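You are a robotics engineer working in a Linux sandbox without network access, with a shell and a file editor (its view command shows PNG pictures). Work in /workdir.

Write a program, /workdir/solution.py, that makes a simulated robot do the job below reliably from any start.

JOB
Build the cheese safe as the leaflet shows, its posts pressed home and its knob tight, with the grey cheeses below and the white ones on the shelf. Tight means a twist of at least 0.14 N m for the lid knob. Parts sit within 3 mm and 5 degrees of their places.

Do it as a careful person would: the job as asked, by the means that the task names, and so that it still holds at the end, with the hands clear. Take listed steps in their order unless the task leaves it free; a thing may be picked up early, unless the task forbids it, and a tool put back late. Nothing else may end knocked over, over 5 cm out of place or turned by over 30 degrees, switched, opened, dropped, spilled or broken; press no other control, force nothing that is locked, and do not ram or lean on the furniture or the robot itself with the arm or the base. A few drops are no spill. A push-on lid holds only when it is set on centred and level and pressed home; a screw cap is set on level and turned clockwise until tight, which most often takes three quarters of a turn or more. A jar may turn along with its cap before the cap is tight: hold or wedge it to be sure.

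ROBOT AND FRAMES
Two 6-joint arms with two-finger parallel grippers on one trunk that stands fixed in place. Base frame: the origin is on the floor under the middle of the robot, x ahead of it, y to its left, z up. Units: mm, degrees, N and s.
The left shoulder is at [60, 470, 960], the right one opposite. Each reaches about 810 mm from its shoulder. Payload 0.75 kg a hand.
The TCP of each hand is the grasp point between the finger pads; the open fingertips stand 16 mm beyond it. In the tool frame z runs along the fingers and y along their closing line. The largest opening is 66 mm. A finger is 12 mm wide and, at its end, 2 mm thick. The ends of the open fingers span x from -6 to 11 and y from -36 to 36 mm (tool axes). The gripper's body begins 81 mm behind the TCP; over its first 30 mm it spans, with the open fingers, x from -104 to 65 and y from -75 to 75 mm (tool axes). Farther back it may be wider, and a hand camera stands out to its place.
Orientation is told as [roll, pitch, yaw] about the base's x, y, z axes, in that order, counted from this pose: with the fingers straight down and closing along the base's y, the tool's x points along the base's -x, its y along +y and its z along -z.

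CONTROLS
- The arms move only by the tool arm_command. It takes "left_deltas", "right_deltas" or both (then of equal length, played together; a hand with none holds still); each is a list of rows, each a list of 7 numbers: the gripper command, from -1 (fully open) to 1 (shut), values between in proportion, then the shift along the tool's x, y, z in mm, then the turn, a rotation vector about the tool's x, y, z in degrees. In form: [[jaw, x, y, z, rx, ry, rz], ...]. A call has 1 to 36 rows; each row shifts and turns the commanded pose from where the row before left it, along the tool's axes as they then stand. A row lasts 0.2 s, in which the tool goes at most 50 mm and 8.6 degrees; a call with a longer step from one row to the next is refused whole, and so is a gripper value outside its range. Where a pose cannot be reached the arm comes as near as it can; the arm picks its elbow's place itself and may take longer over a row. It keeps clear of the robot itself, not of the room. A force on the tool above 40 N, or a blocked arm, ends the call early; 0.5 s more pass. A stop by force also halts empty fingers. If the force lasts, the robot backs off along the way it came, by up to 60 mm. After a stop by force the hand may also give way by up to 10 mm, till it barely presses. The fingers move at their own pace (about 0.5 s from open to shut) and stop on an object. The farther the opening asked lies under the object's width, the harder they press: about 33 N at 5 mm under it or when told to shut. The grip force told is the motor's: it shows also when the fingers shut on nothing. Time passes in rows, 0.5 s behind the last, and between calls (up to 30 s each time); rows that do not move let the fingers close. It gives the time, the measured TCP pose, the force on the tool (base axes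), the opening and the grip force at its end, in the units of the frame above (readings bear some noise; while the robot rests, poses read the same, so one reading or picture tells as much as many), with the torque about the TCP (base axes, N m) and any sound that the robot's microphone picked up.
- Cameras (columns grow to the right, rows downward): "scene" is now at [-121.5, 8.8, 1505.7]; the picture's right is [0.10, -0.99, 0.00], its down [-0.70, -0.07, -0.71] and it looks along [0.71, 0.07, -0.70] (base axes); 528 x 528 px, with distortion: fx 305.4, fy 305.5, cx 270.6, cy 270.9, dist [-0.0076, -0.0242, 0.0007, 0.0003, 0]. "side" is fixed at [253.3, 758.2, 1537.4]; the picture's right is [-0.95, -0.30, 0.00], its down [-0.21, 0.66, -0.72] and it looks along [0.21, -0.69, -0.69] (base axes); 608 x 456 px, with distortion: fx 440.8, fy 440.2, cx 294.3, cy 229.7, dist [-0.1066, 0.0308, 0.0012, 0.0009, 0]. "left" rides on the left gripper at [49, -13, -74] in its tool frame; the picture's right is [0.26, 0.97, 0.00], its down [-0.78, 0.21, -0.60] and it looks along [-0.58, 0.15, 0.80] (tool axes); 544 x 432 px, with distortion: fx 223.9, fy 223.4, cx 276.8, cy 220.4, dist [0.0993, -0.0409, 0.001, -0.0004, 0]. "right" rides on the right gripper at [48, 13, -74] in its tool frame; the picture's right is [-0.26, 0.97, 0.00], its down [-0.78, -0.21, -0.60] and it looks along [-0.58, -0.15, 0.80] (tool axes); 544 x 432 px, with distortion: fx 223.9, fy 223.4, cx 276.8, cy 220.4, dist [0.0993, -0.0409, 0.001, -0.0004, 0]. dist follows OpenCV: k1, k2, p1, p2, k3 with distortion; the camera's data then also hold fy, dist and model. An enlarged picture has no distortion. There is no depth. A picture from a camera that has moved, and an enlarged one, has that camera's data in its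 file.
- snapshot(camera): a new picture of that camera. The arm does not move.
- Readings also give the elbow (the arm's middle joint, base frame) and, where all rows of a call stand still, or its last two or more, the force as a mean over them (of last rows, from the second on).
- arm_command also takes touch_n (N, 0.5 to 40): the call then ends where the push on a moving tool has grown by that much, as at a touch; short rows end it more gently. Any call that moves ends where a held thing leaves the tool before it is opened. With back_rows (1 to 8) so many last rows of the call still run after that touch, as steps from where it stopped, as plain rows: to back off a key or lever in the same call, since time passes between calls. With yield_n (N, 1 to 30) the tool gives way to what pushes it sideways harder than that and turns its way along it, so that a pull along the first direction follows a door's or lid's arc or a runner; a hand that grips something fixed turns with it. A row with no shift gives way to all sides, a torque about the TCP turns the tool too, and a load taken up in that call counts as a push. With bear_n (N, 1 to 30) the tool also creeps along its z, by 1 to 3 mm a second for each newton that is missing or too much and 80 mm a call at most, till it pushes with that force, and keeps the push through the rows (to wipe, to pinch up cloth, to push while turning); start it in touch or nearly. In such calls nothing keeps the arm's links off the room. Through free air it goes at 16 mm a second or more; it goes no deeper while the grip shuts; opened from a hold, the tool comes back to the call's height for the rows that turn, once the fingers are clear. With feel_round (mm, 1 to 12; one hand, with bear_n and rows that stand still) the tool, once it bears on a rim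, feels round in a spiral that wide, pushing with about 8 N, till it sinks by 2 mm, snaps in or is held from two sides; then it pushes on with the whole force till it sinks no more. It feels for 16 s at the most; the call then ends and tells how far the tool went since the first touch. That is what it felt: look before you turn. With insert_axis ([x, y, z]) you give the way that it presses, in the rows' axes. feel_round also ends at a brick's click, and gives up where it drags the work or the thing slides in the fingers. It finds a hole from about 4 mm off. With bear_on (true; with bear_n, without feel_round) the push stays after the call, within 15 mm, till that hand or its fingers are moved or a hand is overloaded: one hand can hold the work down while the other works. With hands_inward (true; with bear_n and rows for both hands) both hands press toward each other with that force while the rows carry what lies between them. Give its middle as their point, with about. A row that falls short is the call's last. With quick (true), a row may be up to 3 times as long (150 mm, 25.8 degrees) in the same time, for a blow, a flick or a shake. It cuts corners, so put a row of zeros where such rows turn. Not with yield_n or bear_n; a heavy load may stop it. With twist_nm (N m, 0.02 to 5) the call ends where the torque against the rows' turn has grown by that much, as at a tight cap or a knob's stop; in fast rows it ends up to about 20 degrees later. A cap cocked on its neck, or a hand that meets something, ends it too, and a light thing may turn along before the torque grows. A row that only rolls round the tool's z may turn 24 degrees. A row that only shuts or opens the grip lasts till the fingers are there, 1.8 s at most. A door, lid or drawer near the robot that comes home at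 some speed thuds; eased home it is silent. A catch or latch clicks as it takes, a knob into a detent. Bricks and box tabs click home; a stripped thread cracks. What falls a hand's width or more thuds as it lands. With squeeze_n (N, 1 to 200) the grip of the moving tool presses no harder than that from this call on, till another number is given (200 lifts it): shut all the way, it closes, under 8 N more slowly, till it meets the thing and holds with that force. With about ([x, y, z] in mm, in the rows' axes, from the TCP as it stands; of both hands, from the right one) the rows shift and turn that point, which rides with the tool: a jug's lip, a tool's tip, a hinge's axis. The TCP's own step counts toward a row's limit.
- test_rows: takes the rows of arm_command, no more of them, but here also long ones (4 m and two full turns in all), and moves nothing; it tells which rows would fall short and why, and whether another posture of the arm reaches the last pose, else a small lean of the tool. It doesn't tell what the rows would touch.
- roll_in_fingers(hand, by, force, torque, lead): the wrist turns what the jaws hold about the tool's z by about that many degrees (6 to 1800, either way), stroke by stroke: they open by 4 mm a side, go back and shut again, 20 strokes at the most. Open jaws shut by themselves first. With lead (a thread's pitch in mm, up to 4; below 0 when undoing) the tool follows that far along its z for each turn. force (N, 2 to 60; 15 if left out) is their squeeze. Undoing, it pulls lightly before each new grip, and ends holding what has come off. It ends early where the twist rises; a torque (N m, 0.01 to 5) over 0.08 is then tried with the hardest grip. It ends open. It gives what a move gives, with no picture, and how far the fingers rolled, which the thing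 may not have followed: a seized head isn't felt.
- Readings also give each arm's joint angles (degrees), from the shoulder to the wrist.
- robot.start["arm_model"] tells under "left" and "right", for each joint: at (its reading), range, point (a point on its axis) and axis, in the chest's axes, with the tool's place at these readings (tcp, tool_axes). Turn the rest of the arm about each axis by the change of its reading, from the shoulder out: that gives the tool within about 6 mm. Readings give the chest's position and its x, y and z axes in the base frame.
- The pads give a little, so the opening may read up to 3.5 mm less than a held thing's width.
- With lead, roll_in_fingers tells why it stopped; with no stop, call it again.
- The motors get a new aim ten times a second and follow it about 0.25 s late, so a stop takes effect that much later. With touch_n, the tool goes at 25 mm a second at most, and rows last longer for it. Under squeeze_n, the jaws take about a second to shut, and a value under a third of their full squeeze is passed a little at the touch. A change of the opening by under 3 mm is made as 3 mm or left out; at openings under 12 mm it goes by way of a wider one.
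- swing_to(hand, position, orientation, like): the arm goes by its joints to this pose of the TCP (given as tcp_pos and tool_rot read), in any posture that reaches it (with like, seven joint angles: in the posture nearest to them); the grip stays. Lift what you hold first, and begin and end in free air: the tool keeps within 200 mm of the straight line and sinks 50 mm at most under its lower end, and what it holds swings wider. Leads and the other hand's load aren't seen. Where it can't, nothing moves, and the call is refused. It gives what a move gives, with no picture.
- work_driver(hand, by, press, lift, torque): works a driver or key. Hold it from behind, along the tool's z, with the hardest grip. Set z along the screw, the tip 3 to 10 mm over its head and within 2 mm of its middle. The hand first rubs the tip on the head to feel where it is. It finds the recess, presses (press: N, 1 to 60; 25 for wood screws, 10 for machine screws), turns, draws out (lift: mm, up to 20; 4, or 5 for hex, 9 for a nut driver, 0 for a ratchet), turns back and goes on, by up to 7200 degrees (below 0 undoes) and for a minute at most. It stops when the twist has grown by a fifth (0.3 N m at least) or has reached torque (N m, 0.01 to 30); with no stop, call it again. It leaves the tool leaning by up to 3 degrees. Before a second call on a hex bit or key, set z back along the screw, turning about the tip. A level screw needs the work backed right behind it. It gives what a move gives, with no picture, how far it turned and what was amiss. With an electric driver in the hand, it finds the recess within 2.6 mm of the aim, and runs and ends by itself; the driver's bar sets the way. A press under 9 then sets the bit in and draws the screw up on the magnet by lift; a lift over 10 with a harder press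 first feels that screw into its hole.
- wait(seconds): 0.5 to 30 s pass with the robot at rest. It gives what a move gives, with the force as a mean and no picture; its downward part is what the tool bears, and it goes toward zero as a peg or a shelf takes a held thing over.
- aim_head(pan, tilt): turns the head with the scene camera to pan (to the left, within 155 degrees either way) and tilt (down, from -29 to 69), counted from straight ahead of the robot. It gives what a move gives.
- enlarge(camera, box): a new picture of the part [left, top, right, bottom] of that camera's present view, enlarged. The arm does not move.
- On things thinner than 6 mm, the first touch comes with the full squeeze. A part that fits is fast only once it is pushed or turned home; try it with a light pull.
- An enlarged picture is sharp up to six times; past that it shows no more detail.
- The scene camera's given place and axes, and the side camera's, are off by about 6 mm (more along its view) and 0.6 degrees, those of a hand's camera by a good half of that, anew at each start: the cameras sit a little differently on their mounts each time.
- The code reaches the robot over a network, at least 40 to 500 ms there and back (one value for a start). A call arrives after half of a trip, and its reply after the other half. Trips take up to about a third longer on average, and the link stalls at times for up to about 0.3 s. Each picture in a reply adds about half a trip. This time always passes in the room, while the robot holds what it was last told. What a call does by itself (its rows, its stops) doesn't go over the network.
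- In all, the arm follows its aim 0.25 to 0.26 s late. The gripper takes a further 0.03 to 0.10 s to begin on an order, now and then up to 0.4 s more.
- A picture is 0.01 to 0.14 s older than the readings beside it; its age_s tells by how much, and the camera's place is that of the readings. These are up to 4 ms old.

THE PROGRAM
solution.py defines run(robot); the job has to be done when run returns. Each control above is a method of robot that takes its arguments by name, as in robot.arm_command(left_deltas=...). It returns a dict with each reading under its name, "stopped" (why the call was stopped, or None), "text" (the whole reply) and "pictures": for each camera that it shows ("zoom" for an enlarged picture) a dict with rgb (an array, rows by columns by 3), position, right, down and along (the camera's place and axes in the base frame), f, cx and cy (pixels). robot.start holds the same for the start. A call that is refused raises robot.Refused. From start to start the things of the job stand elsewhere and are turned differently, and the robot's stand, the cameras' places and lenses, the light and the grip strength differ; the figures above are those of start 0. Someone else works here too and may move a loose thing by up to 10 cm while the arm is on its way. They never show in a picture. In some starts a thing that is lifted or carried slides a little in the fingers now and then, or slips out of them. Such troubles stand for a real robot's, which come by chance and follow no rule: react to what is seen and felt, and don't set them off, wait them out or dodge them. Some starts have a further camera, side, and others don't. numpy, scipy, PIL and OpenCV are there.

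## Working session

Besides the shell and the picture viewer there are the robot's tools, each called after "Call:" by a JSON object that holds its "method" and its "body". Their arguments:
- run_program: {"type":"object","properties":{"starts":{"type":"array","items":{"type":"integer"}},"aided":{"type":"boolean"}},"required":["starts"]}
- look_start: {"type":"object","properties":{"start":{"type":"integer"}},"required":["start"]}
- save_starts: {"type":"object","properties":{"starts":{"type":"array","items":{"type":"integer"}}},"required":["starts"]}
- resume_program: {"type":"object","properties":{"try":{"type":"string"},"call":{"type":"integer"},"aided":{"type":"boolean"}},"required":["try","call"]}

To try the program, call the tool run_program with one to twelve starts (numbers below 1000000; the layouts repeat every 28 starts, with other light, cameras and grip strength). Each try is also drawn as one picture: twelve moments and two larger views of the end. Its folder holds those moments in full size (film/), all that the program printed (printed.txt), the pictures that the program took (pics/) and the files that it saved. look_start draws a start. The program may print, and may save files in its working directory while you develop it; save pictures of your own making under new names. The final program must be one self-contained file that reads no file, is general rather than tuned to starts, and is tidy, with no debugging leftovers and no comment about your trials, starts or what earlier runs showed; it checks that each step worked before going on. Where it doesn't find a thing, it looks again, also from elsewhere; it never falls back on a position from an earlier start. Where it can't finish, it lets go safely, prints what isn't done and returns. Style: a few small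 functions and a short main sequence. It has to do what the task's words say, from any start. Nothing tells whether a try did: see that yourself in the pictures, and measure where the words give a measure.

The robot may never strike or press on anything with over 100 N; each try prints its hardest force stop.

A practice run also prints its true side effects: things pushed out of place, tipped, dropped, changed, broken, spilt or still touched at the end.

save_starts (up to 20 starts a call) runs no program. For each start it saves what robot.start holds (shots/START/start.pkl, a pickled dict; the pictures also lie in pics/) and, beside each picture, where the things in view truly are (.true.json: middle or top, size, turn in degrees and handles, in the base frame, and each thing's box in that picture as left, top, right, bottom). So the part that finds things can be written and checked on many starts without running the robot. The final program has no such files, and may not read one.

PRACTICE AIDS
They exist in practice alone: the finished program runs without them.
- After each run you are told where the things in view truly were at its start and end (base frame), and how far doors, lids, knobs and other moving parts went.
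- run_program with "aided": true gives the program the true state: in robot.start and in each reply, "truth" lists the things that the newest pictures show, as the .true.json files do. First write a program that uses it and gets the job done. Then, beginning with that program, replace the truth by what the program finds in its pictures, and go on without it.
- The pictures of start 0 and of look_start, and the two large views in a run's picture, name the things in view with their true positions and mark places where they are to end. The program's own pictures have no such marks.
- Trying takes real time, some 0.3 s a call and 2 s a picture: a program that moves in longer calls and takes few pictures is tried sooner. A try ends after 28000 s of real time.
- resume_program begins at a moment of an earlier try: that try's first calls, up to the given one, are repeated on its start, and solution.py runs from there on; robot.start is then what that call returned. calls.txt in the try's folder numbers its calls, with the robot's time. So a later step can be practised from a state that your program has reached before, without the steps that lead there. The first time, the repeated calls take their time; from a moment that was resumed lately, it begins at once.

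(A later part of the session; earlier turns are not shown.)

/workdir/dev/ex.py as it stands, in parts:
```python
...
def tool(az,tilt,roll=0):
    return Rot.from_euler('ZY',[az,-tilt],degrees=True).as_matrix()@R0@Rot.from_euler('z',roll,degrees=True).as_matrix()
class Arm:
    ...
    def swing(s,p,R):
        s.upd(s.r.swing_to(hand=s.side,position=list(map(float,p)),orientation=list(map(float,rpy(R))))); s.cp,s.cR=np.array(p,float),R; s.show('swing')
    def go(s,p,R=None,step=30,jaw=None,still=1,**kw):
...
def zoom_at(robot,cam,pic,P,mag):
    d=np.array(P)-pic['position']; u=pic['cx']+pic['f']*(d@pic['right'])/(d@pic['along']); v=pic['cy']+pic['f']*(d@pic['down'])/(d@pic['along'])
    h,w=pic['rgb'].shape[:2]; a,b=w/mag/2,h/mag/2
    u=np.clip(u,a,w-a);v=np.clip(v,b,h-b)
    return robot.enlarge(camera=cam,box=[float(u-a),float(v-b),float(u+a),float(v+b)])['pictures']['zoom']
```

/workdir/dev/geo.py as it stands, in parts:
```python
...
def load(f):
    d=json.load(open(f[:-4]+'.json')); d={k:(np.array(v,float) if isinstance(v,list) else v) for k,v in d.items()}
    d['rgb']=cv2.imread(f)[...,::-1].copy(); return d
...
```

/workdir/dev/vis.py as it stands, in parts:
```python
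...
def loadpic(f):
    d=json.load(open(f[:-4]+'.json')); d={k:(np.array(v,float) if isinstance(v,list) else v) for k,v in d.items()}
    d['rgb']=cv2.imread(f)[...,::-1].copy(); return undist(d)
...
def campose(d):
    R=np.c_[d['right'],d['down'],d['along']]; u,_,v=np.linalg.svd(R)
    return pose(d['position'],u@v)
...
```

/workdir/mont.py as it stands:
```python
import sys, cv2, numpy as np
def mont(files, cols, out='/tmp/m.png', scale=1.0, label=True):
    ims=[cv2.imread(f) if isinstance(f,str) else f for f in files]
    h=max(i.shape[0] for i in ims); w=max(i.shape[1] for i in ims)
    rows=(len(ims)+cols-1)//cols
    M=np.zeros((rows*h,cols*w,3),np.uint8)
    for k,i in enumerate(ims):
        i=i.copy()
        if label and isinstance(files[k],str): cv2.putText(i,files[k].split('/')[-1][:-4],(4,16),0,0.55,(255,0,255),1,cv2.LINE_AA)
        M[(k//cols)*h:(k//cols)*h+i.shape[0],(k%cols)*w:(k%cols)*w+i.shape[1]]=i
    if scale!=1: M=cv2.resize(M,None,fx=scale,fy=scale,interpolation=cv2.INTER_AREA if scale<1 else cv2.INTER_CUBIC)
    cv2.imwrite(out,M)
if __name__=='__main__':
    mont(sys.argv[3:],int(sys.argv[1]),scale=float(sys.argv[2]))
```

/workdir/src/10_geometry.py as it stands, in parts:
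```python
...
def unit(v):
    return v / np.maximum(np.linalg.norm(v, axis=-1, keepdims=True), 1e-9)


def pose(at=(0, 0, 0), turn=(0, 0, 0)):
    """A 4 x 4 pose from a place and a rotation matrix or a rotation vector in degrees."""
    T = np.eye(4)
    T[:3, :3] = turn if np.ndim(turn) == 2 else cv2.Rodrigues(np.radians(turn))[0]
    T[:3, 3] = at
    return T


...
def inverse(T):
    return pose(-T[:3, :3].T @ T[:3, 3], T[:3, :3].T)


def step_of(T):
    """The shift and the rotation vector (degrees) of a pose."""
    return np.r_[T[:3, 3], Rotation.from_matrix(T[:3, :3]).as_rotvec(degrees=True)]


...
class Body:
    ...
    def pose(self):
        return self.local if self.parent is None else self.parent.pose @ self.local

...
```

View /tmp/m.png

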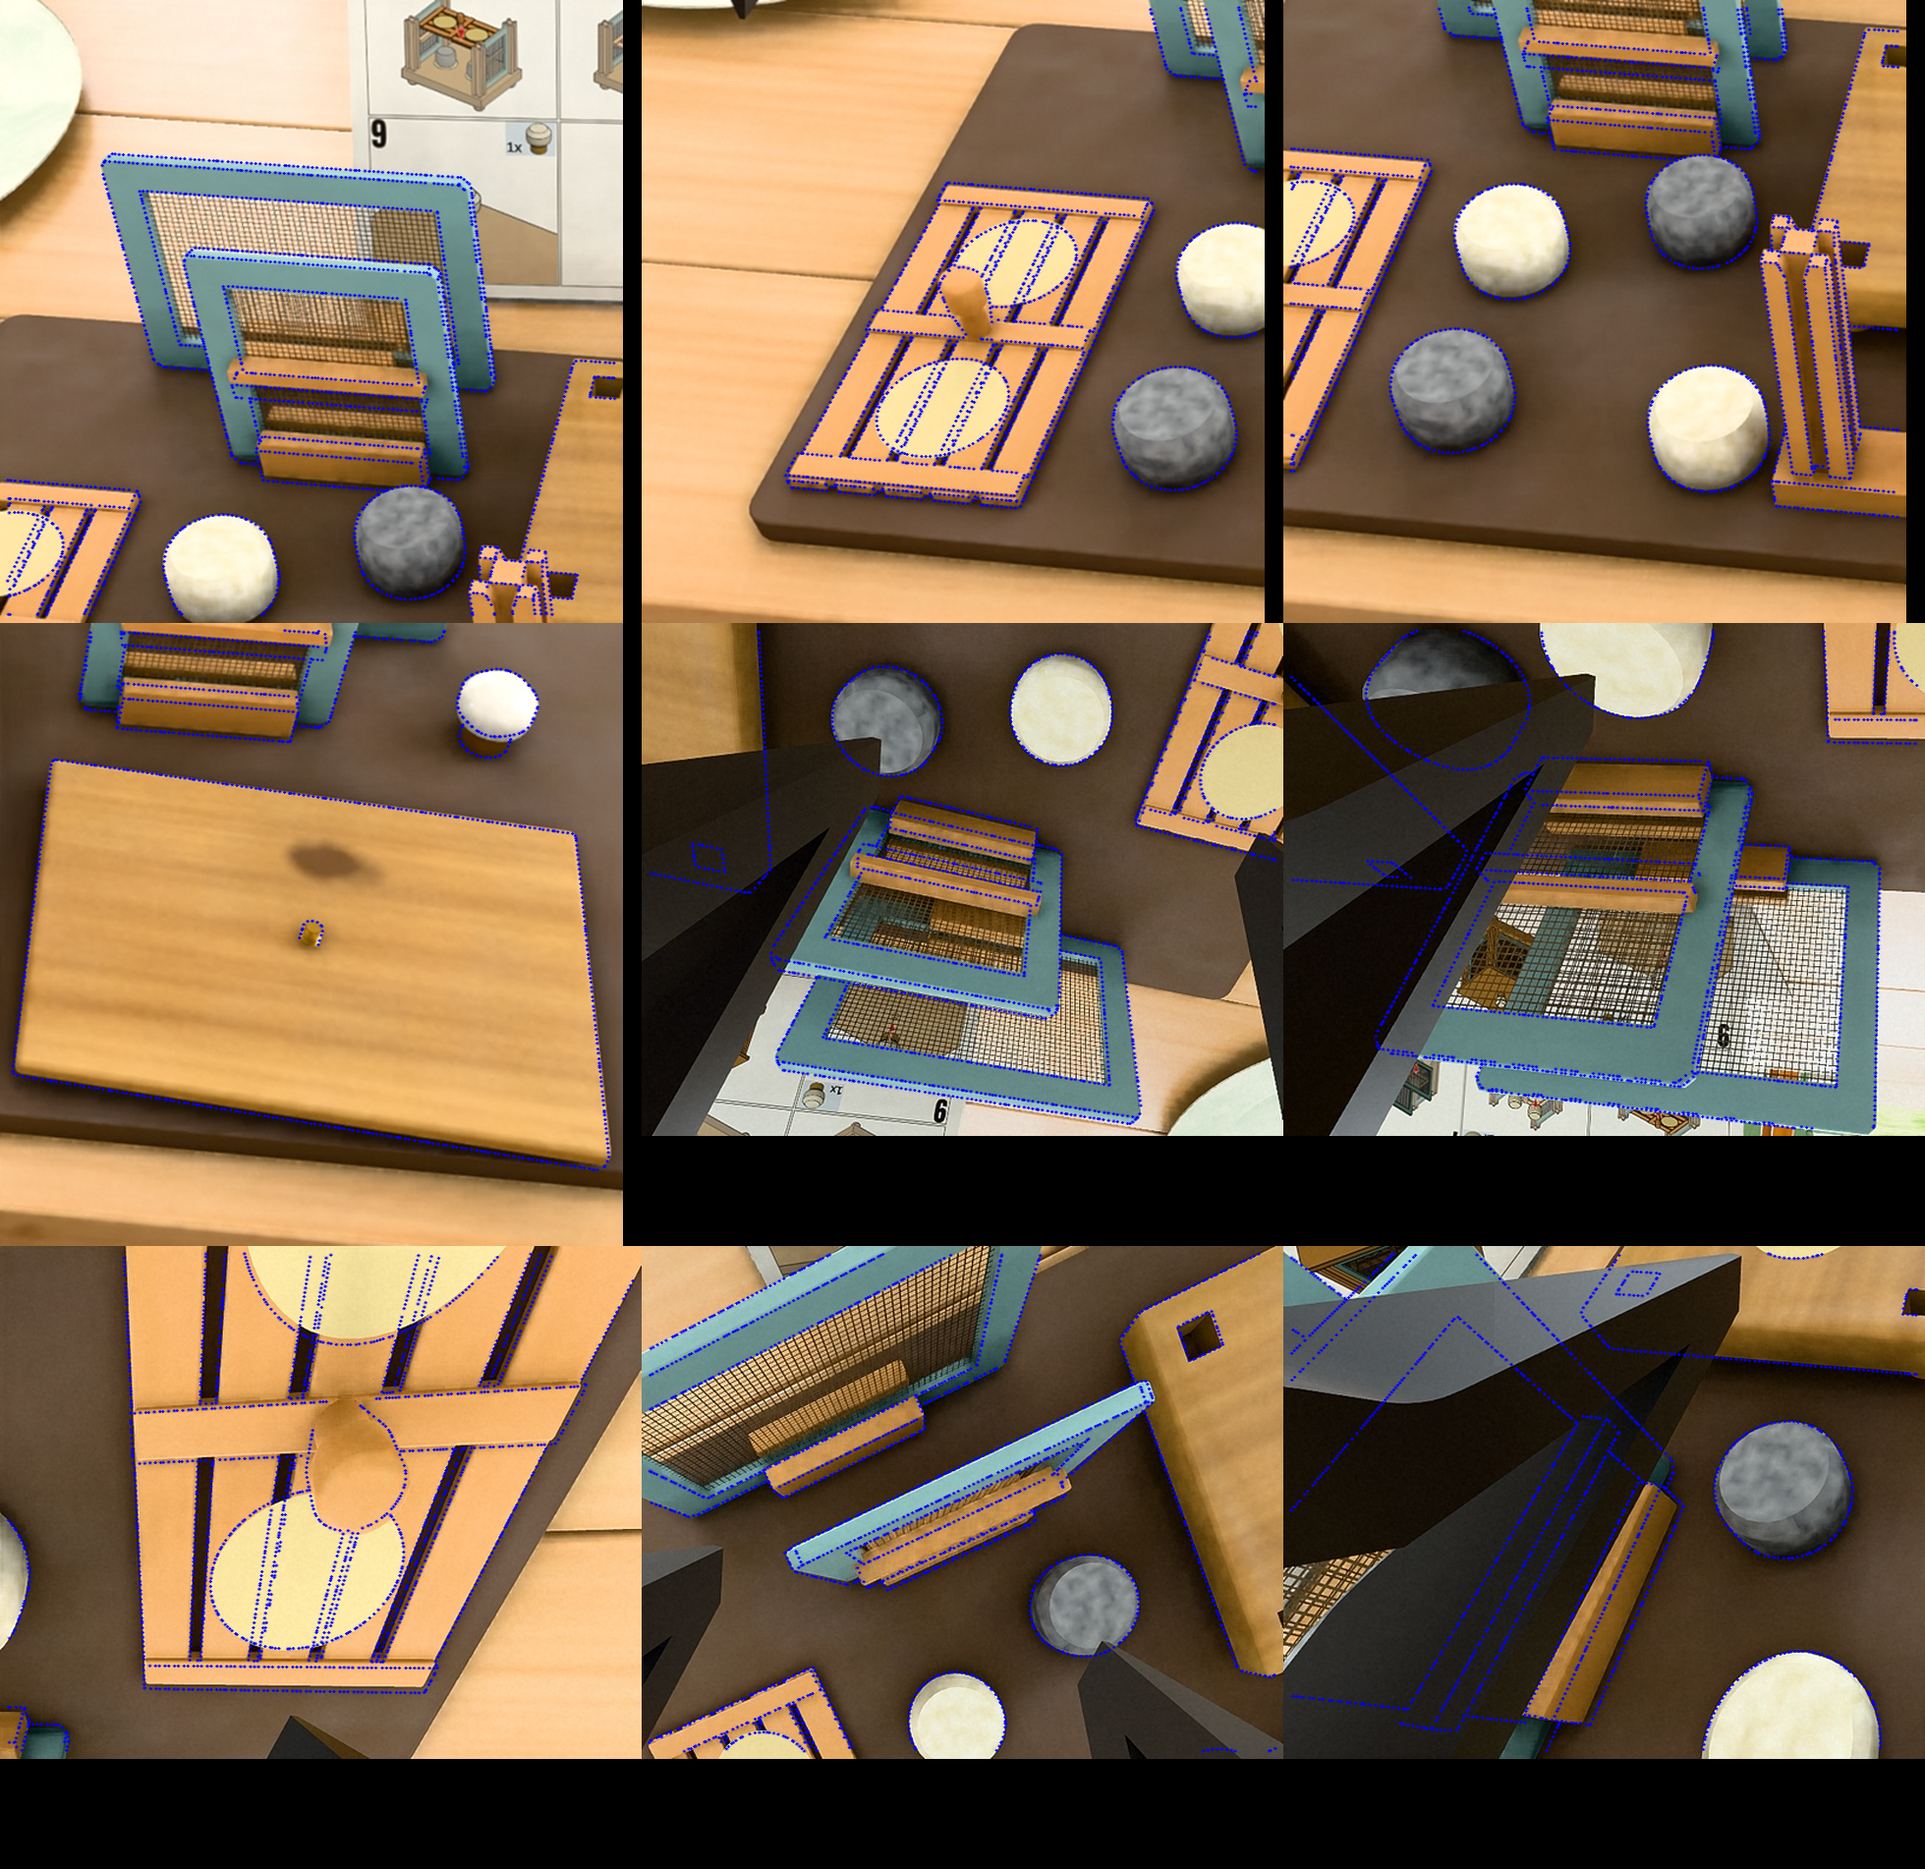

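```bash
cd /workdir; cat dev/ex.py > solution.py; cat >> solution.py <<'E'
def run(robot):
    L=Arm(robot,'left');R=Arm(robot,'right')
    R.go([300,-350,1150],tool(0,0)); L.go([380,560,1100],tool(10,10))
    L.go([500,640,1000],tool(30,10))
    for jaw in (-1,-.5,.3,.8):
        L.go(L.cp,jaw=jaw,still=4)
        robot.enlarge(camera='left',box=[0,0,544,432])
        robot.enlarge(camera='left',box=[170,120,390,294])
    L.go([380,400,1100],tool(0,10),jaw=-1)
    L.swing([380,120,1120],tool(-90,85,180))
    R.go([380,-120,1160],tool(0,0))
    for roll in (0,45,90,135,180):
        R.go(R.cp,tool(0,0,roll))
        p=robot.snapshot(camera='left')['pictures']['left']
        zoom_at(robot,'left',p,[380,-120,1220],1.6)
E
```

```text
(no output)
```

Call:
{"method": "run_program", "body": {"starts": [0]}}

```text
start 0: the program ran to its end; ended at 33 s after 33 calls; force stops 0; side effects: none; picture: runs/007_start0/film.png
truly, at the start (base frame, mm): cheese safe base middle [560.0, 80.0, 805.0], turned -90.0 degrees; end panel middle [596.0, 300.0, 848.0], turned -90.0 degrees; long panel middle [665.0, 330.0, 848.0], turned -90.0 degrees; end panel middle [596.0, -140.0, 848.0], turned -90.0 degrees; long panel middle [665.0, -170.0, 848.0], turned -90.0 degrees; slatted shelf middle [475.0, 445.0, 805.0], turned 0.0 degrees; grey goat cheese middle [538.0, 254.0, 800.0], turned -178.0 degrees; grey goat cheese middle [422.0, 335.0, 800.0], turned -90.0 degrees; white goat cheese middle [414.0, 222.0, 800.0], turned 175.0 degrees; white goat cheese middle [510.0, 335.0, 800.0], turned -90.0 degrees; cheese safe lid middle [454.0, -175.0, 797.0], turned -95.0 degrees; corner post middle [405.0, 170.0, 857.0], turned 180.0 degrees; corner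 post middle [405.0, 110.0, 857.0], turned 180.0 degrees; corner post middle [405.0, 50.0, 857.0], turned 180.0 degrees; corner post middle [405.0, -10.0, 857.0], turned 180.0 degrees; lid knob middle [597.0, -270.0, 802.0], turned 153.0 degrees
truly, at the end (base frame, mm): cheese safe base middle [560.0, 80.0, 805.0], turned -90.0 degrees; end panel middle [596.0, 300.0, 848.0], turned -90.0 degrees; long panel middle [665.0, 330.0, 848.0], turned -90.0 degrees; end panel middle [596.0, -140.0, 848.0], turned -90.0 degrees; long panel middle [665.0, -170.0, 848.0], turned -90.0 degrees; slatted shelf middle [475.0, 445.0, 805.0], turned 0.0 degrees; grey goat cheese middle [538.0, 254.0, 800.0], turned -178.0 degrees; grey goat cheese middle [422.0, 335.0, 800.0], turned -90.0 degrees; white goat cheese middle [414.0, 222.0, 800.0], turned 175.0 degrees; white goat cheese middle [510.0, 335.0, 800.0], turned -90.0 degrees; cheese safe lid middle [454.0, -175.0, 797.0], turned -95.0 degrees; corner post middle [405.0, 170.0, 857.0], turned 180.0 degrees; corner post middle [405.0, 110.0, 857.0], turned 180.0 degrees; corner post middle [405.0, 50.0, 857.0], turned 180.0 degrees; corner post middle [405.0, -10.0, 857.0], turned 180.0 degrees; lid knob middle [597.0, -270.0, 802.0], turned 153.0 degrees
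 377.   559.  1093.8] err [-3.  -1.  -6.2] [-1.3  0.9 -0.1] q [-17.0, -11.2, 0.0, 96.4, 2.2, 86.1, -7.0] F [-2.6 -1.5 -1.5] T [0.04, 0.01, 0.01] op 65.9 0.0 None
go left t 8.7 p [497.6 633.7 991.7] err [-2.4 -6.3 -8.3] [-1.7  0.9 -0.8] q [-20.4, 16.2, 0.0, 81.8, -0.3, 73.5, 9.0] F [-3.5 -0.8 -1.4] T [-0.03, 0.01, -0.01] op 65.9 0.0 None
go left t 10.2 p [497.9 633.9 991.9] err [-2.1 -6.1 -8.1] [-1.7  0.9 -0.7] q [-20.4, 16.2, 0.0, 81.8, -0.3, 73.5, 9.0] F [-3.2 -0.8 -0.6] T [-0.02, 0.05, -0.01] op 65.9 0.1 None
go left t 12.5 p [498.3 634.7 991.4] err [-1.7 -5.3 -8.6] [-1.7  0.9 -0.6] q [-20.4, 16.4, 0.0, 81.7, -0.4, 73.5, 9.2] F [-3.1 -1.1 -0.7] T [-0.01, 0.02, -0.05] op 50.0 0.1 None
go left t 14.4 p [498.4 635.1 991.6] err [-1.6 -4.9 -8.4] [-1.5  0.9 -0.3] q [-20.4, 16.4, 0.0, 81.6, -0.5, 73.5, 9.3] F [-2.4 -0.6 -0.6] T [-0.02, -0.03, 0.01] op 23.1 0.2 None
go left t 16.4 p [498.8 635.4 991.7] err [-1.2 -4.6 -8.3] [-1.5  0.9 -0.1] q [-20.4, 16.4, 0.0, 81.5, -0.5, 73.5, 9.6] F [-2.4 -0.5 -1. ] T [0.01, 0.0, 0.0] op 6.1 0.0 None
go left t 19.3 p [ 379.2  400.6 1093.2] err [-0.8  0.6 -6.8] [-0.7  1.2 -0. ] q [13.0, -11.7, 0.0, 97.0, -1.3, 86.1, 13.0] F [ 0.9  0.  -0.4] T [-0.01, 0.02, -0.01] op 65.7 0.1 None
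swing left t 21.9 p [ 381.6  121.1 1115.6] err [ 1.6  1.1 -4.4] [ 0.7 -0.5 -0.1] q [25.0, 3.9, 0.0, 109.7, 95.0, 64.9, 66.0] F [-0.3  0.3  2. ] T [0.07, -0.06, 0.0] op 65.7 0.2 None
go right t 24.3 p [ 373.7 -144.2 1160.6] err [ -6.3 -24.2   0.6] [0.3 0.  0.2] q [46.0, 32.0, 0.0, 21.7, 0.3, 126.1, 45.9] F [-1.9 -2.  -2.2] T [0.03, 0.02, 0.05] op 65.9 0.1 None
go right t 25.2 p [ 373.7 -144.1 1160.6] err [ -6.3 -24.1   0.6] [0.3 0.  0.2] q [46.0, 32.1, 0.0, 21.6, 0.3, 126.1, 46.0] F [-2.4 -2.2 -2.2] T [-0.01, -0.05, 0.06] op 65.9 0.0 None
go right t 27.5 p [ 374.5 -142.5 1157.9] err [ -5.5 -22.5  -2.1] [0.4 0.  0.2] q [46.0, 32.0, 0.0, 22.4, 0.4, 125.3, 91.0] F [-0.4 -1.3 -0.9] T [0.01, -0.03, 0.0] op 65.9 0.0 None
go right t 29.8 p [ 374.3 -142.5 1159.2] err [ -5.7 -22.5  -0.8] [ 0.5 -0.1  0.3] q [46.1, 31.9, 0.0, 22.2, 0.4, 125.4, 136.0] F [1.4 0.3 0.6] T [-0.02, 0.0, -0.01] op 65.9 0.1 None
go right t 31.9 p [ 374.  -143.3 1158.4] err [ -6.  -23.3  -1.6] [0.1 0.1 6.2] q [46.1, 32.0, 0.0, 22.3, 0.1, 125.7, 174.9] F [-0.5 -1.3 -0.7] T [0.05, -0.01, 0.03] op 65.9 0.0 None
go right t 32.8 p [ 374.  -143.2 1158.4] err [ -6.  -23.2  -1.6] [ 0.1 -0.  51.2] q [46.1, 32.0, 0.0, 22.3, 0.1, 125.6, 174.9] F [-0.2 -0.4  1.2] T [-0.02, 0.01, 0.0] op 65.9 0.0 None
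```

```bash
cd /workdir/runs/007_start0/pics; ls *.png | tr '\n' ' '; python3 - <<'E'
import sys,glob,cv2,numpy as np
sys.path.insert(0,'/workdir')
from mont import mont
fs=sorted(glob.glob('*zoom.png'))
g=lambda f:(255*(cv2.imread(f)/255.)**.55).astype(np.uint8)
mont([g(f) for f in (fs[0],fs[4],fs[1],fs[5])],2,scale=1.5,out='/tmp/m1.png')
mont([g(f) for f in fs[8:12]],2,scale=1.3)
print(open(fs[0][:-4]+'.json').read())
E
```

```text
000_left.png 000_right.png 000_scene.png 000_side.png 006_zoom.png 007_zoom.png 010_zoom.png 011_zoom.png 013_zoom.png 014_zoom.png 016_zoom.png 017_zoom.png 024_left.png 025_zoom.png 027_left.png 028_zoom.png 030_left.png 031_zoom.png 034_left.png 035_zoom.png 037_left.png 038_zoom.png {"position": [451.7, 595.6, 1058.7], "right": [-0.694, 0.718, -0.0543], "down": [0.4858, 0.5225, 0.7007], "along": [0.5315, 0.4599, -0.7113], "f": 221.4, "cx": 279.1, "cy": 225.4, "age_s": 0.024}
```

View /tmp/m1.png

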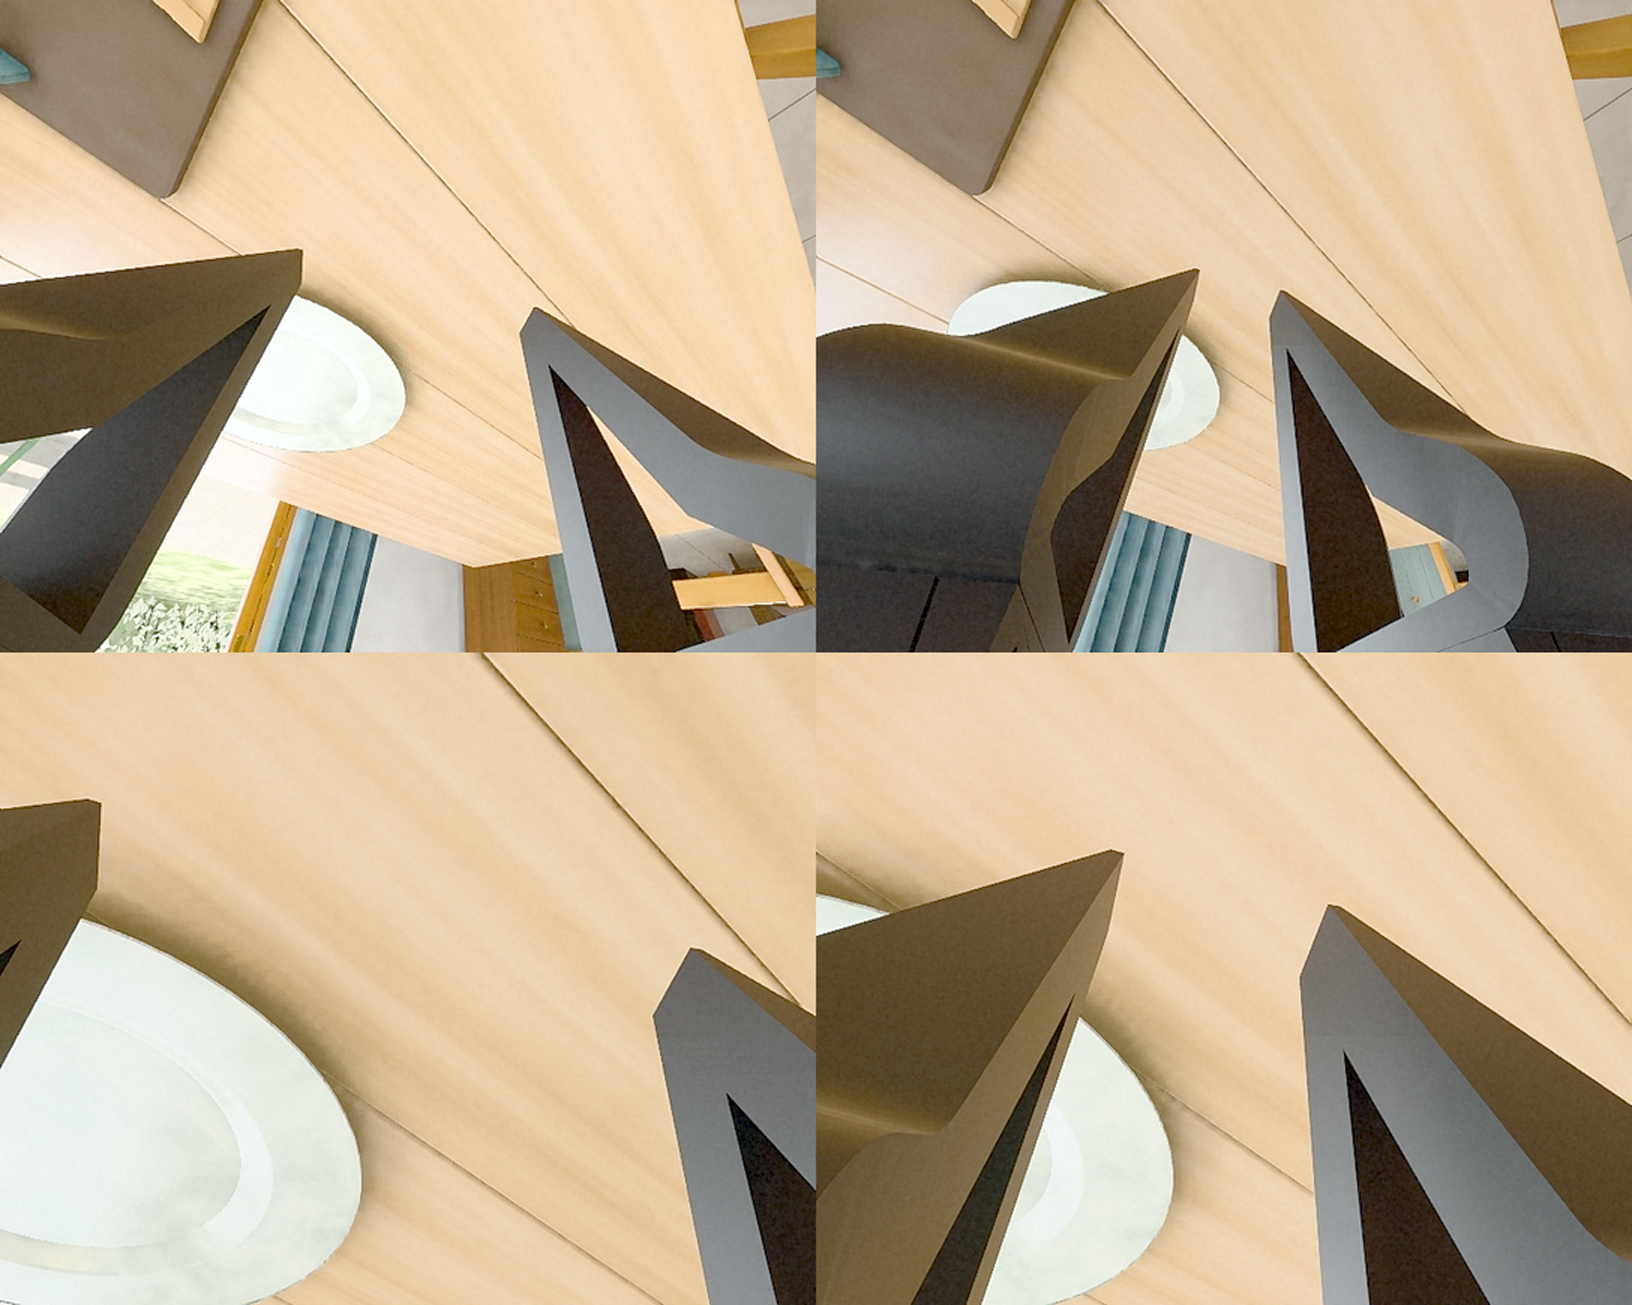

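```bash
cd /workdir; cat > /tmp/t.py <<'E'
exec(open('/workdir/dev/vis.py').read())
from scipy.optimize import least_squares
R0=np.diag([-1.,1,-1])
def toolpose(d,s): return pose(d[s+'_tcp_pos'],Rotation.from_euler('xyz',d[s+'_tool_rot'],degrees=True).as_matrix()@R0)
M={}
for s in ('left','right'):
    ms=[]
    for k in range(28):
        d=pickle.load(open(f'shots/{k}/start.pkl','rb'))
        ms.append(step_of(inverse(toolpose(d,s))@campose(d['pictures'][s])))
        if s=='left' and k<8: print(k,[(round(d['pictures'][c]['f']),d['pictures'][c]['rgb'].shape) for c in d['pictures']])
    ms=np.array(ms);print(s,ms.mean(0),ms.std(0)); M[s]=pose(ms.mean(0)[:3],ms.mean(0)[3:])
P='/workdir/runs/007_start0/pics/'
D=[loadpic(P+'%03d_zoom.png'%k) for k in (6,13,7,14)]
h=D[0]['rgb'].shape[0]*1.5
ops=[65.9,23.1,65.9,23.1]
obs=[(0,-1,'A',302,251),(0,-1,'B',300,291),(0,-1,'W',268,305),(0,-1,'W2',81,634),(0,1,'A',535,307),(0,1,'B',520,332),(0,1,'W',549,364),(0,1,'bend',702,447),(0,1,'wb',690,518),
(1,-1,'A',1199,269),(1,-1,'bend',1131,379),(1,1,'A',1282,290),(1,1,'B',1270,322),(1,1,'W',1286,346),(1,1,'bend',1390,425),(1,1,'bulge',1528,560),(1,1,'bulge0',1480,460),(1,1,'b2',1505,627),(1,1,'W3',1470,580),(1,1,'Bfar',1294,650),(0,1,'Bfar2',579,650),(0,-1,'Bfar3',95,650),
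(2,-1,'A',101,803),(2,-1,'B',98,890),(2,1,'A',691,948),(2,1,'B',653,1017),(2,1,'W',726,1091),(3,-1,'A',1124,853),(3,-1,'B',1110,938),(3,-1,'W',1076,990),(3,-1,'bend',945,1131),(3,1,'A',1328,905),(3,1,'B',1300,978),(3,1,'W',1343,1047)]
def bp(x,o):
    k,sg,n,u,v=o;d=D[k];T=M['left']@pose(x[:3],x[3:6])
    u=(u-816*(k%2)+.5)/1.5-.5;v=(v-h*(k//2)+.5)/1.5-.5
    r=T[:3,:3]@[(u-d['cx'])/d['f'],(v-d['cy'])/d['f'],1]
    return T[:3,3]+r*(sg*(ops[k]/2+x[6])-T[1,3])/r[1]
def res(x):
    out=list(x[:3]/3*.3)+list(x[3:6]/.35*.3)+[x[6]*.3]
    for n in ('A','B','W','bend'):
        p=np.array([bp(x,o)[[0,2]] for o in obs if o[2]==n]); out+=list((p-p.mean(0)).ravel())
    return out
x=least_squares(res,np.zeros(7)).x;print(x)
for o in sorted(obs,key=lambda o:o[2]): print(o[:3],bp(x,o))
E
python3 /tmp/t.py
```

```text
0 [(305, (528, 528, 3)), (224, (432, 544, 3)), (224, (432, 544, 3)), (441, (456, 608, 3))]
1 [(304, (528, 528, 3)), (224, (432, 544, 3)), (224, (432, 544, 3)), (560, (456, 608, 3))]
2 [(311, (528, 528, 3)), (224, (432, 544, 3)), (224, (432, 544, 3)), (469, (456, 608, 3))]
3 [(312, (528, 528, 3)), (224, (432, 544, 3)), (224, (432, 544, 3)), (461, (456, 608, 3))]
4 [(294, (528, 528, 3)), (224, (432, 544, 3)), (224, (432, 544, 3)), (421, (456, 608, 3))]
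5 [(293, (528, 528, 3)), (224, (432, 544, 3)), (224, (432, 544, 3)), (560, (456, 608, 3))]
6 [(293, (528, 528, 3)), (224, (432, 544, 3)), (224, (432, 544, 3)), (420, (456, 608, 3))]
7 [(293, (528, 528, 3)), (224, (432, 544, 3)), (224, (432, 544, 3)), (560, (456, 608, 3))]
left [ 48.6  -12.74 -74.51 -31.17 -23.99  72.42] [0.59 0.52 0.2  0.06 0.05 0.07]
right [ 48.54  12.75 -74.06 -25.69 -33.37 100.78] [0.89 0.74 0.14 0.08 0.06 0.06]
[ 3.77  0.81  0.6  -0.47 -1.13  4.89 -3.  ]
(0, -1, 'A') [ 10.13 -29.95   9.67]
(0, 1, 'A') [11.18 29.95 -4.62]
(1, -1, 'A') [12.35 -8.55  1.55]
(1, 1, 'A') [ 18.32   8.55 -14.93]
(2, -1, 'A') [  9.88 -29.95  10.9 ]
(2, 1, 'A') [11.01 29.95 -4.29]
(3, -1, 'A') [ 31.76  -8.55 -39.3 ]
(3, 1, 'A') [ 17.6    8.55 -13.66]
(0, -1, 'B') [  0.04 -29.95   6.27]
(0, 1, 'B') [ 2.07 29.95 -2.84]
(1, 1, 'B') [  9.06   8.55 -13.06]
(2, -1, 'B') [  0.91 -29.95   8.58]
(2, 1, 'B') [ 1.53 29.95 -2.98]
(3, -1, 'B') [ 4.11 -8.55 -1.1 ]
(3, 1, 'B') [  9.03   8.55 -11.65]
(1, 1, 'Bfar') [ -4.6    8.55 -65.21]
(0, 1, 'Bfar2') [-18.08  29.95 -62.92]
(0, -1, 'Bfar3') [  3.95 -29.95 -66.56]
(0, -1, 'W') [ 10.19 -29.95 -17.51]
(0, 1, 'W') [  6.21  29.95 -20.51]
(1, 1, 'W') [ 13.82   8.55 -27.71]
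(2, 1, 'W') [  6.1   29.95 -20.02]
(3, -1, 'W') [ 54.31  -8.55 -82.69]
(3, 1, 'W') [ 13.88   8.55 -27.68]
(0, -1, 'W2') [  7.59 -29.95 -66.2 ]
(1, 1, 'W3') [ 29.01   8.55 -68.18]
(1, 1, 'b2') [ 29.73   8.55 -70.4 ]
(0, 1, 'bend') [ 22.02  29.95 -52.66]
(1, -1, 'bend') [ 49.92  -8.55 -75.82]
(1, 1, 'bend') [ 28.87   8.55 -57.17]
(3, -1, 'bend') [ 49.9   -8.55 -75.8 ]
(1, 1, 'bulge') [ 33.24   8.55 -68.66]
(1, 1, 'bulge0') [ 34.28   8.55 -63.92]
(0, 1, 'wb') [ 14.99  29.95 -57.37]
```

View /tmp/m.png

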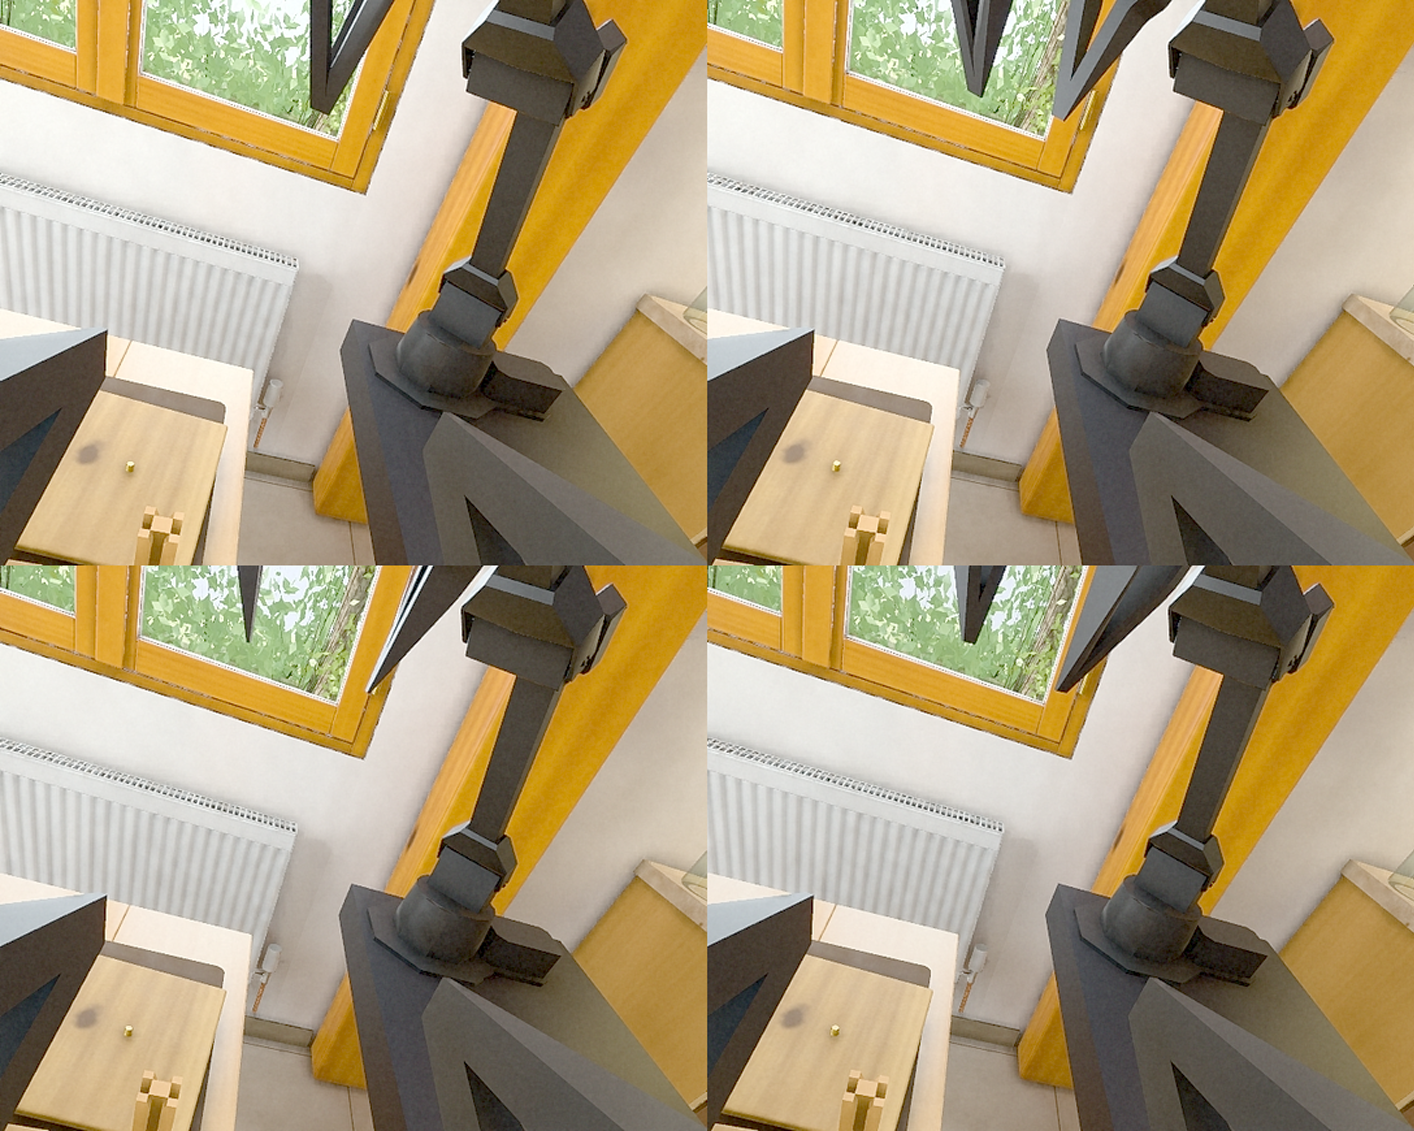

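```bash
cd /workdir; cat >> /tmp/t.py <<'E'
print('-----')
def ray(o,T):
    k,sg,n,u,v=o;d=D[k]
    u=(u-816*(k%2)+.5)/1.5-.5;v=(v-h*(k//2)+.5)/1.5-.5
    return T[:3,3]-[0,sg*ops[k]/2,0],unit(T[:3,:3]@[(u-d['cx'])/d['f'],(v-d['cy'])/d['f'],1])
def tri(rs):
    A=sum(np.eye(3)-np.outer(r,r) for o,r in rs);b=sum((np.eye(3)-np.outer(r,r))@o for o,r in rs)
    p=np.linalg.solve(A,b);return p,max(np.linalg.norm(np.cross(p-o,r)) for o,r in rs)
for n in ('A','B','W','bend'):
    for sg in (-1,1):
        oo=[o for o in obs if o[2]==n and o[1]==sg]
        if len({ops[o[0]] for o in oo})>1: print(n,sg,*tri([ray(o,M['left']) for o in oo]))
ims=[]
for k in range(12):
    d=pickle.load(open(f'shots/{k}/start.pkl','rb'))
    print(step_of(inverse(toolpose(d,'left'))@campose(d['pictures']['left'])),d['left_opening'],d['pictures']['left']['cx'],d['pictures']['left']['cy'])
    ims.append(d['pictures']['left']['rgb'][140:260,160:400,::-1].copy())
mont(ims,4,scale=1.6)
E
python3 /tmp/t.py | sed -n '/-----/,$p'
```

```text
-----
A -1 [ 8.85 -0.51  8.41] 0.2747613237501435
A 1 [ 8.65 -0.3   8.37] 0.2611261121942951
B -1 [-0.62  0.23  5.91] 1.1504886141744433
B 1 [-1.64 -0.18  8.69] 0.8425062444068059
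W -1 [  4.13  -2.09 -11.73] 0.27514405549052756
W 1 [ 3.05  0.8  -9.94] 0.25293024044680823
bend 1 [ 18.05   6.27 -44.39] 0.12324361861964997
[ 49.03 -12.27 -74.32 -31.22 -24.    72.43] 65.9 276.8 220.4
[ 47.82 -12.5  -74.63 -31.16 -24.02  72.5 ] 66.1 276.8 220.4
[ 48.32 -12.43 -74.33 -31.04 -23.96  72.5 ] 66.0 276.8 220.4
[ 48.59 -12.11 -74.71 -31.12 -24.03  72.48] 66.1 276.8 220.4
[ 49.16 -12.57 -74.44 -31.07 -24.03  72.48] 66.0 276.8 220.4
[ 47.63 -13.36 -74.85 -31.12 -23.93  72.38] 66.0 276.8 220.4
[ 47.76 -12.74 -74.28 -31.17 -23.94  72.45] 65.9 276.8 220.4
[ 48.13 -12.52 -74.42 -31.3  -24.03  72.4 ] 65.9 276.8 220.4
[ 47.85 -12.61 -74.86 -31.19 -23.96  72.29] 65.9 276.8 220.4
[ 48.49 -12.01 -74.61 -31.13 -23.96  72.44] 65.9 276.8 220.4
[ 47.89 -12.16 -74.6  -31.15 -23.95  72.33] 65.9 276.8 220.4
[ 49.   -13.36 -74.34 -31.12 -23.9   72.29] 65.9 276.8 220.4
```

View /tmp/m.png

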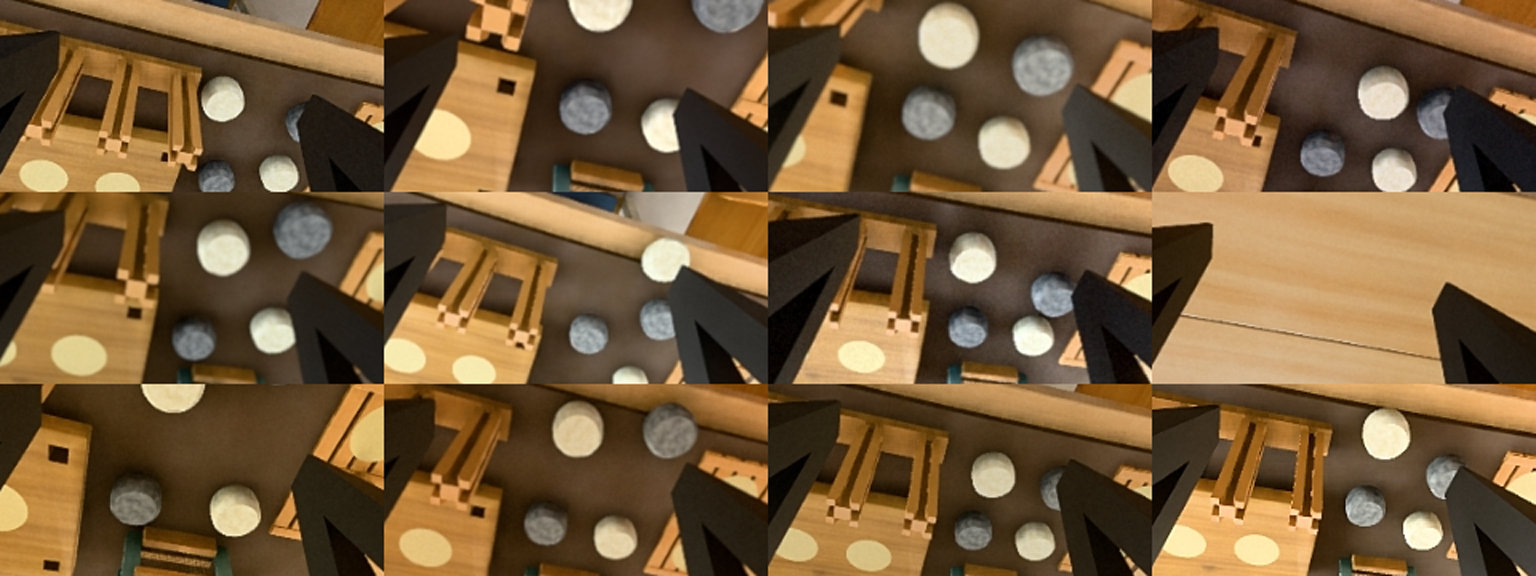

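```bash
cd /workdir; cat dev/ex.py > solution.py; cat >> solution.py <<'E'
import json
def wrist_ok(side,p,R):
    w=np.array(p)-200*R[:,2]-[60,470 if side=='left' else -470,960]
    return 330<np.linalg.norm(w)<585
def run(robot):
    L=Arm(robot,'left');R=Arm(robot,'right')
    base=[t for t in robot.start['truth'] if t['name']=='cheese safe base'][0]['centre']
    log=[]
    rng=np.random.default_rng(int(abs(robot.start['left_tcp_pos'][0]*10)))
    def rec(A,pic=None):
        r={k:v for k,v in A.last.items() if k not in('text','pictures')}
        log.append(dict(side=A.side,cp=A.cp.copy(),cR=A.cR.copy(),r=r,pic=pic))
    def zoom(cam,box): 
        p=robot.enlarge(camera=cam,box=box)['pictures']['zoom']; p['rgb']=cv2.imencode('.jpg',p['rgb'][...,::-1],[1,96])[1]; return p
    for A,sg in ((L,1),(R,-1)): A.go([300,sg*400,1150],tool(0,0))
    for A,sg in ((L,1),(R,-1)):
        A.go([420,sg*330,1100],tool(-sg*20,20))
        for k in range(14):
            while True:
                p=np.array([rng.uniform(430,600),base[1]+sg*rng.uniform(-60,250),rng.uniform(1010,1060)])
                az0=np.degrees(np.arctan2(p[1]-sg*470,p[0]-60))
                tilt=rng.uniform(5,45) if k<7 else rng.uniform(20,60)
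                Rr=tool(az0+rng.uniform(-40,40),tilt,rng.uniform(-30,30) if k<7 else 0)
                if k>=7: Rr=tool(az0+sg*rng.uniform(10,45),tilt,180)
                if k>=7 and p[2]-(90*np.sin(np.radians(tilt))-81*np.cos(np.radians(tilt)))<985: continue
                if wrist_ok(A.side,p,Rr): break
            if k==7:
                A.go([420,sg*330,1120],tool(-sg*20,20)); A.swing([420,sg*330,1120],tool(0,30,180))
            A.go(p,Rr,jaw=[-1,-.5,.3,.7][k%4],still=3)
            pics=[zoom(A.side,[0,0,544,432])]
            if k<4: pics.append(zoom(A.side,[150,100,410,306]))
            rec(A,pics)
            if k%2==0:
                for j in range(4):
                    A.go(A.cp+rng.normal(size=3)*5,Rot.from_rotvec(rng.normal(size=3)*1.5,degrees=True).as_matrix()@A.cR,still=2)
                    rec(A,[zoom(A.side,[0,0,544,432])] if j%2 else None)
        A.go([420,sg*330,1120],tool(0,30,180)); A.go([300,sg*420,1150],tool(0,30,180))
    pickle.dump(dict(log=log,start={k:v for k,v in robot.start.items() if k!='pictures'}),open('log.pkl','wb'))
E
```

```text
(no output)
```

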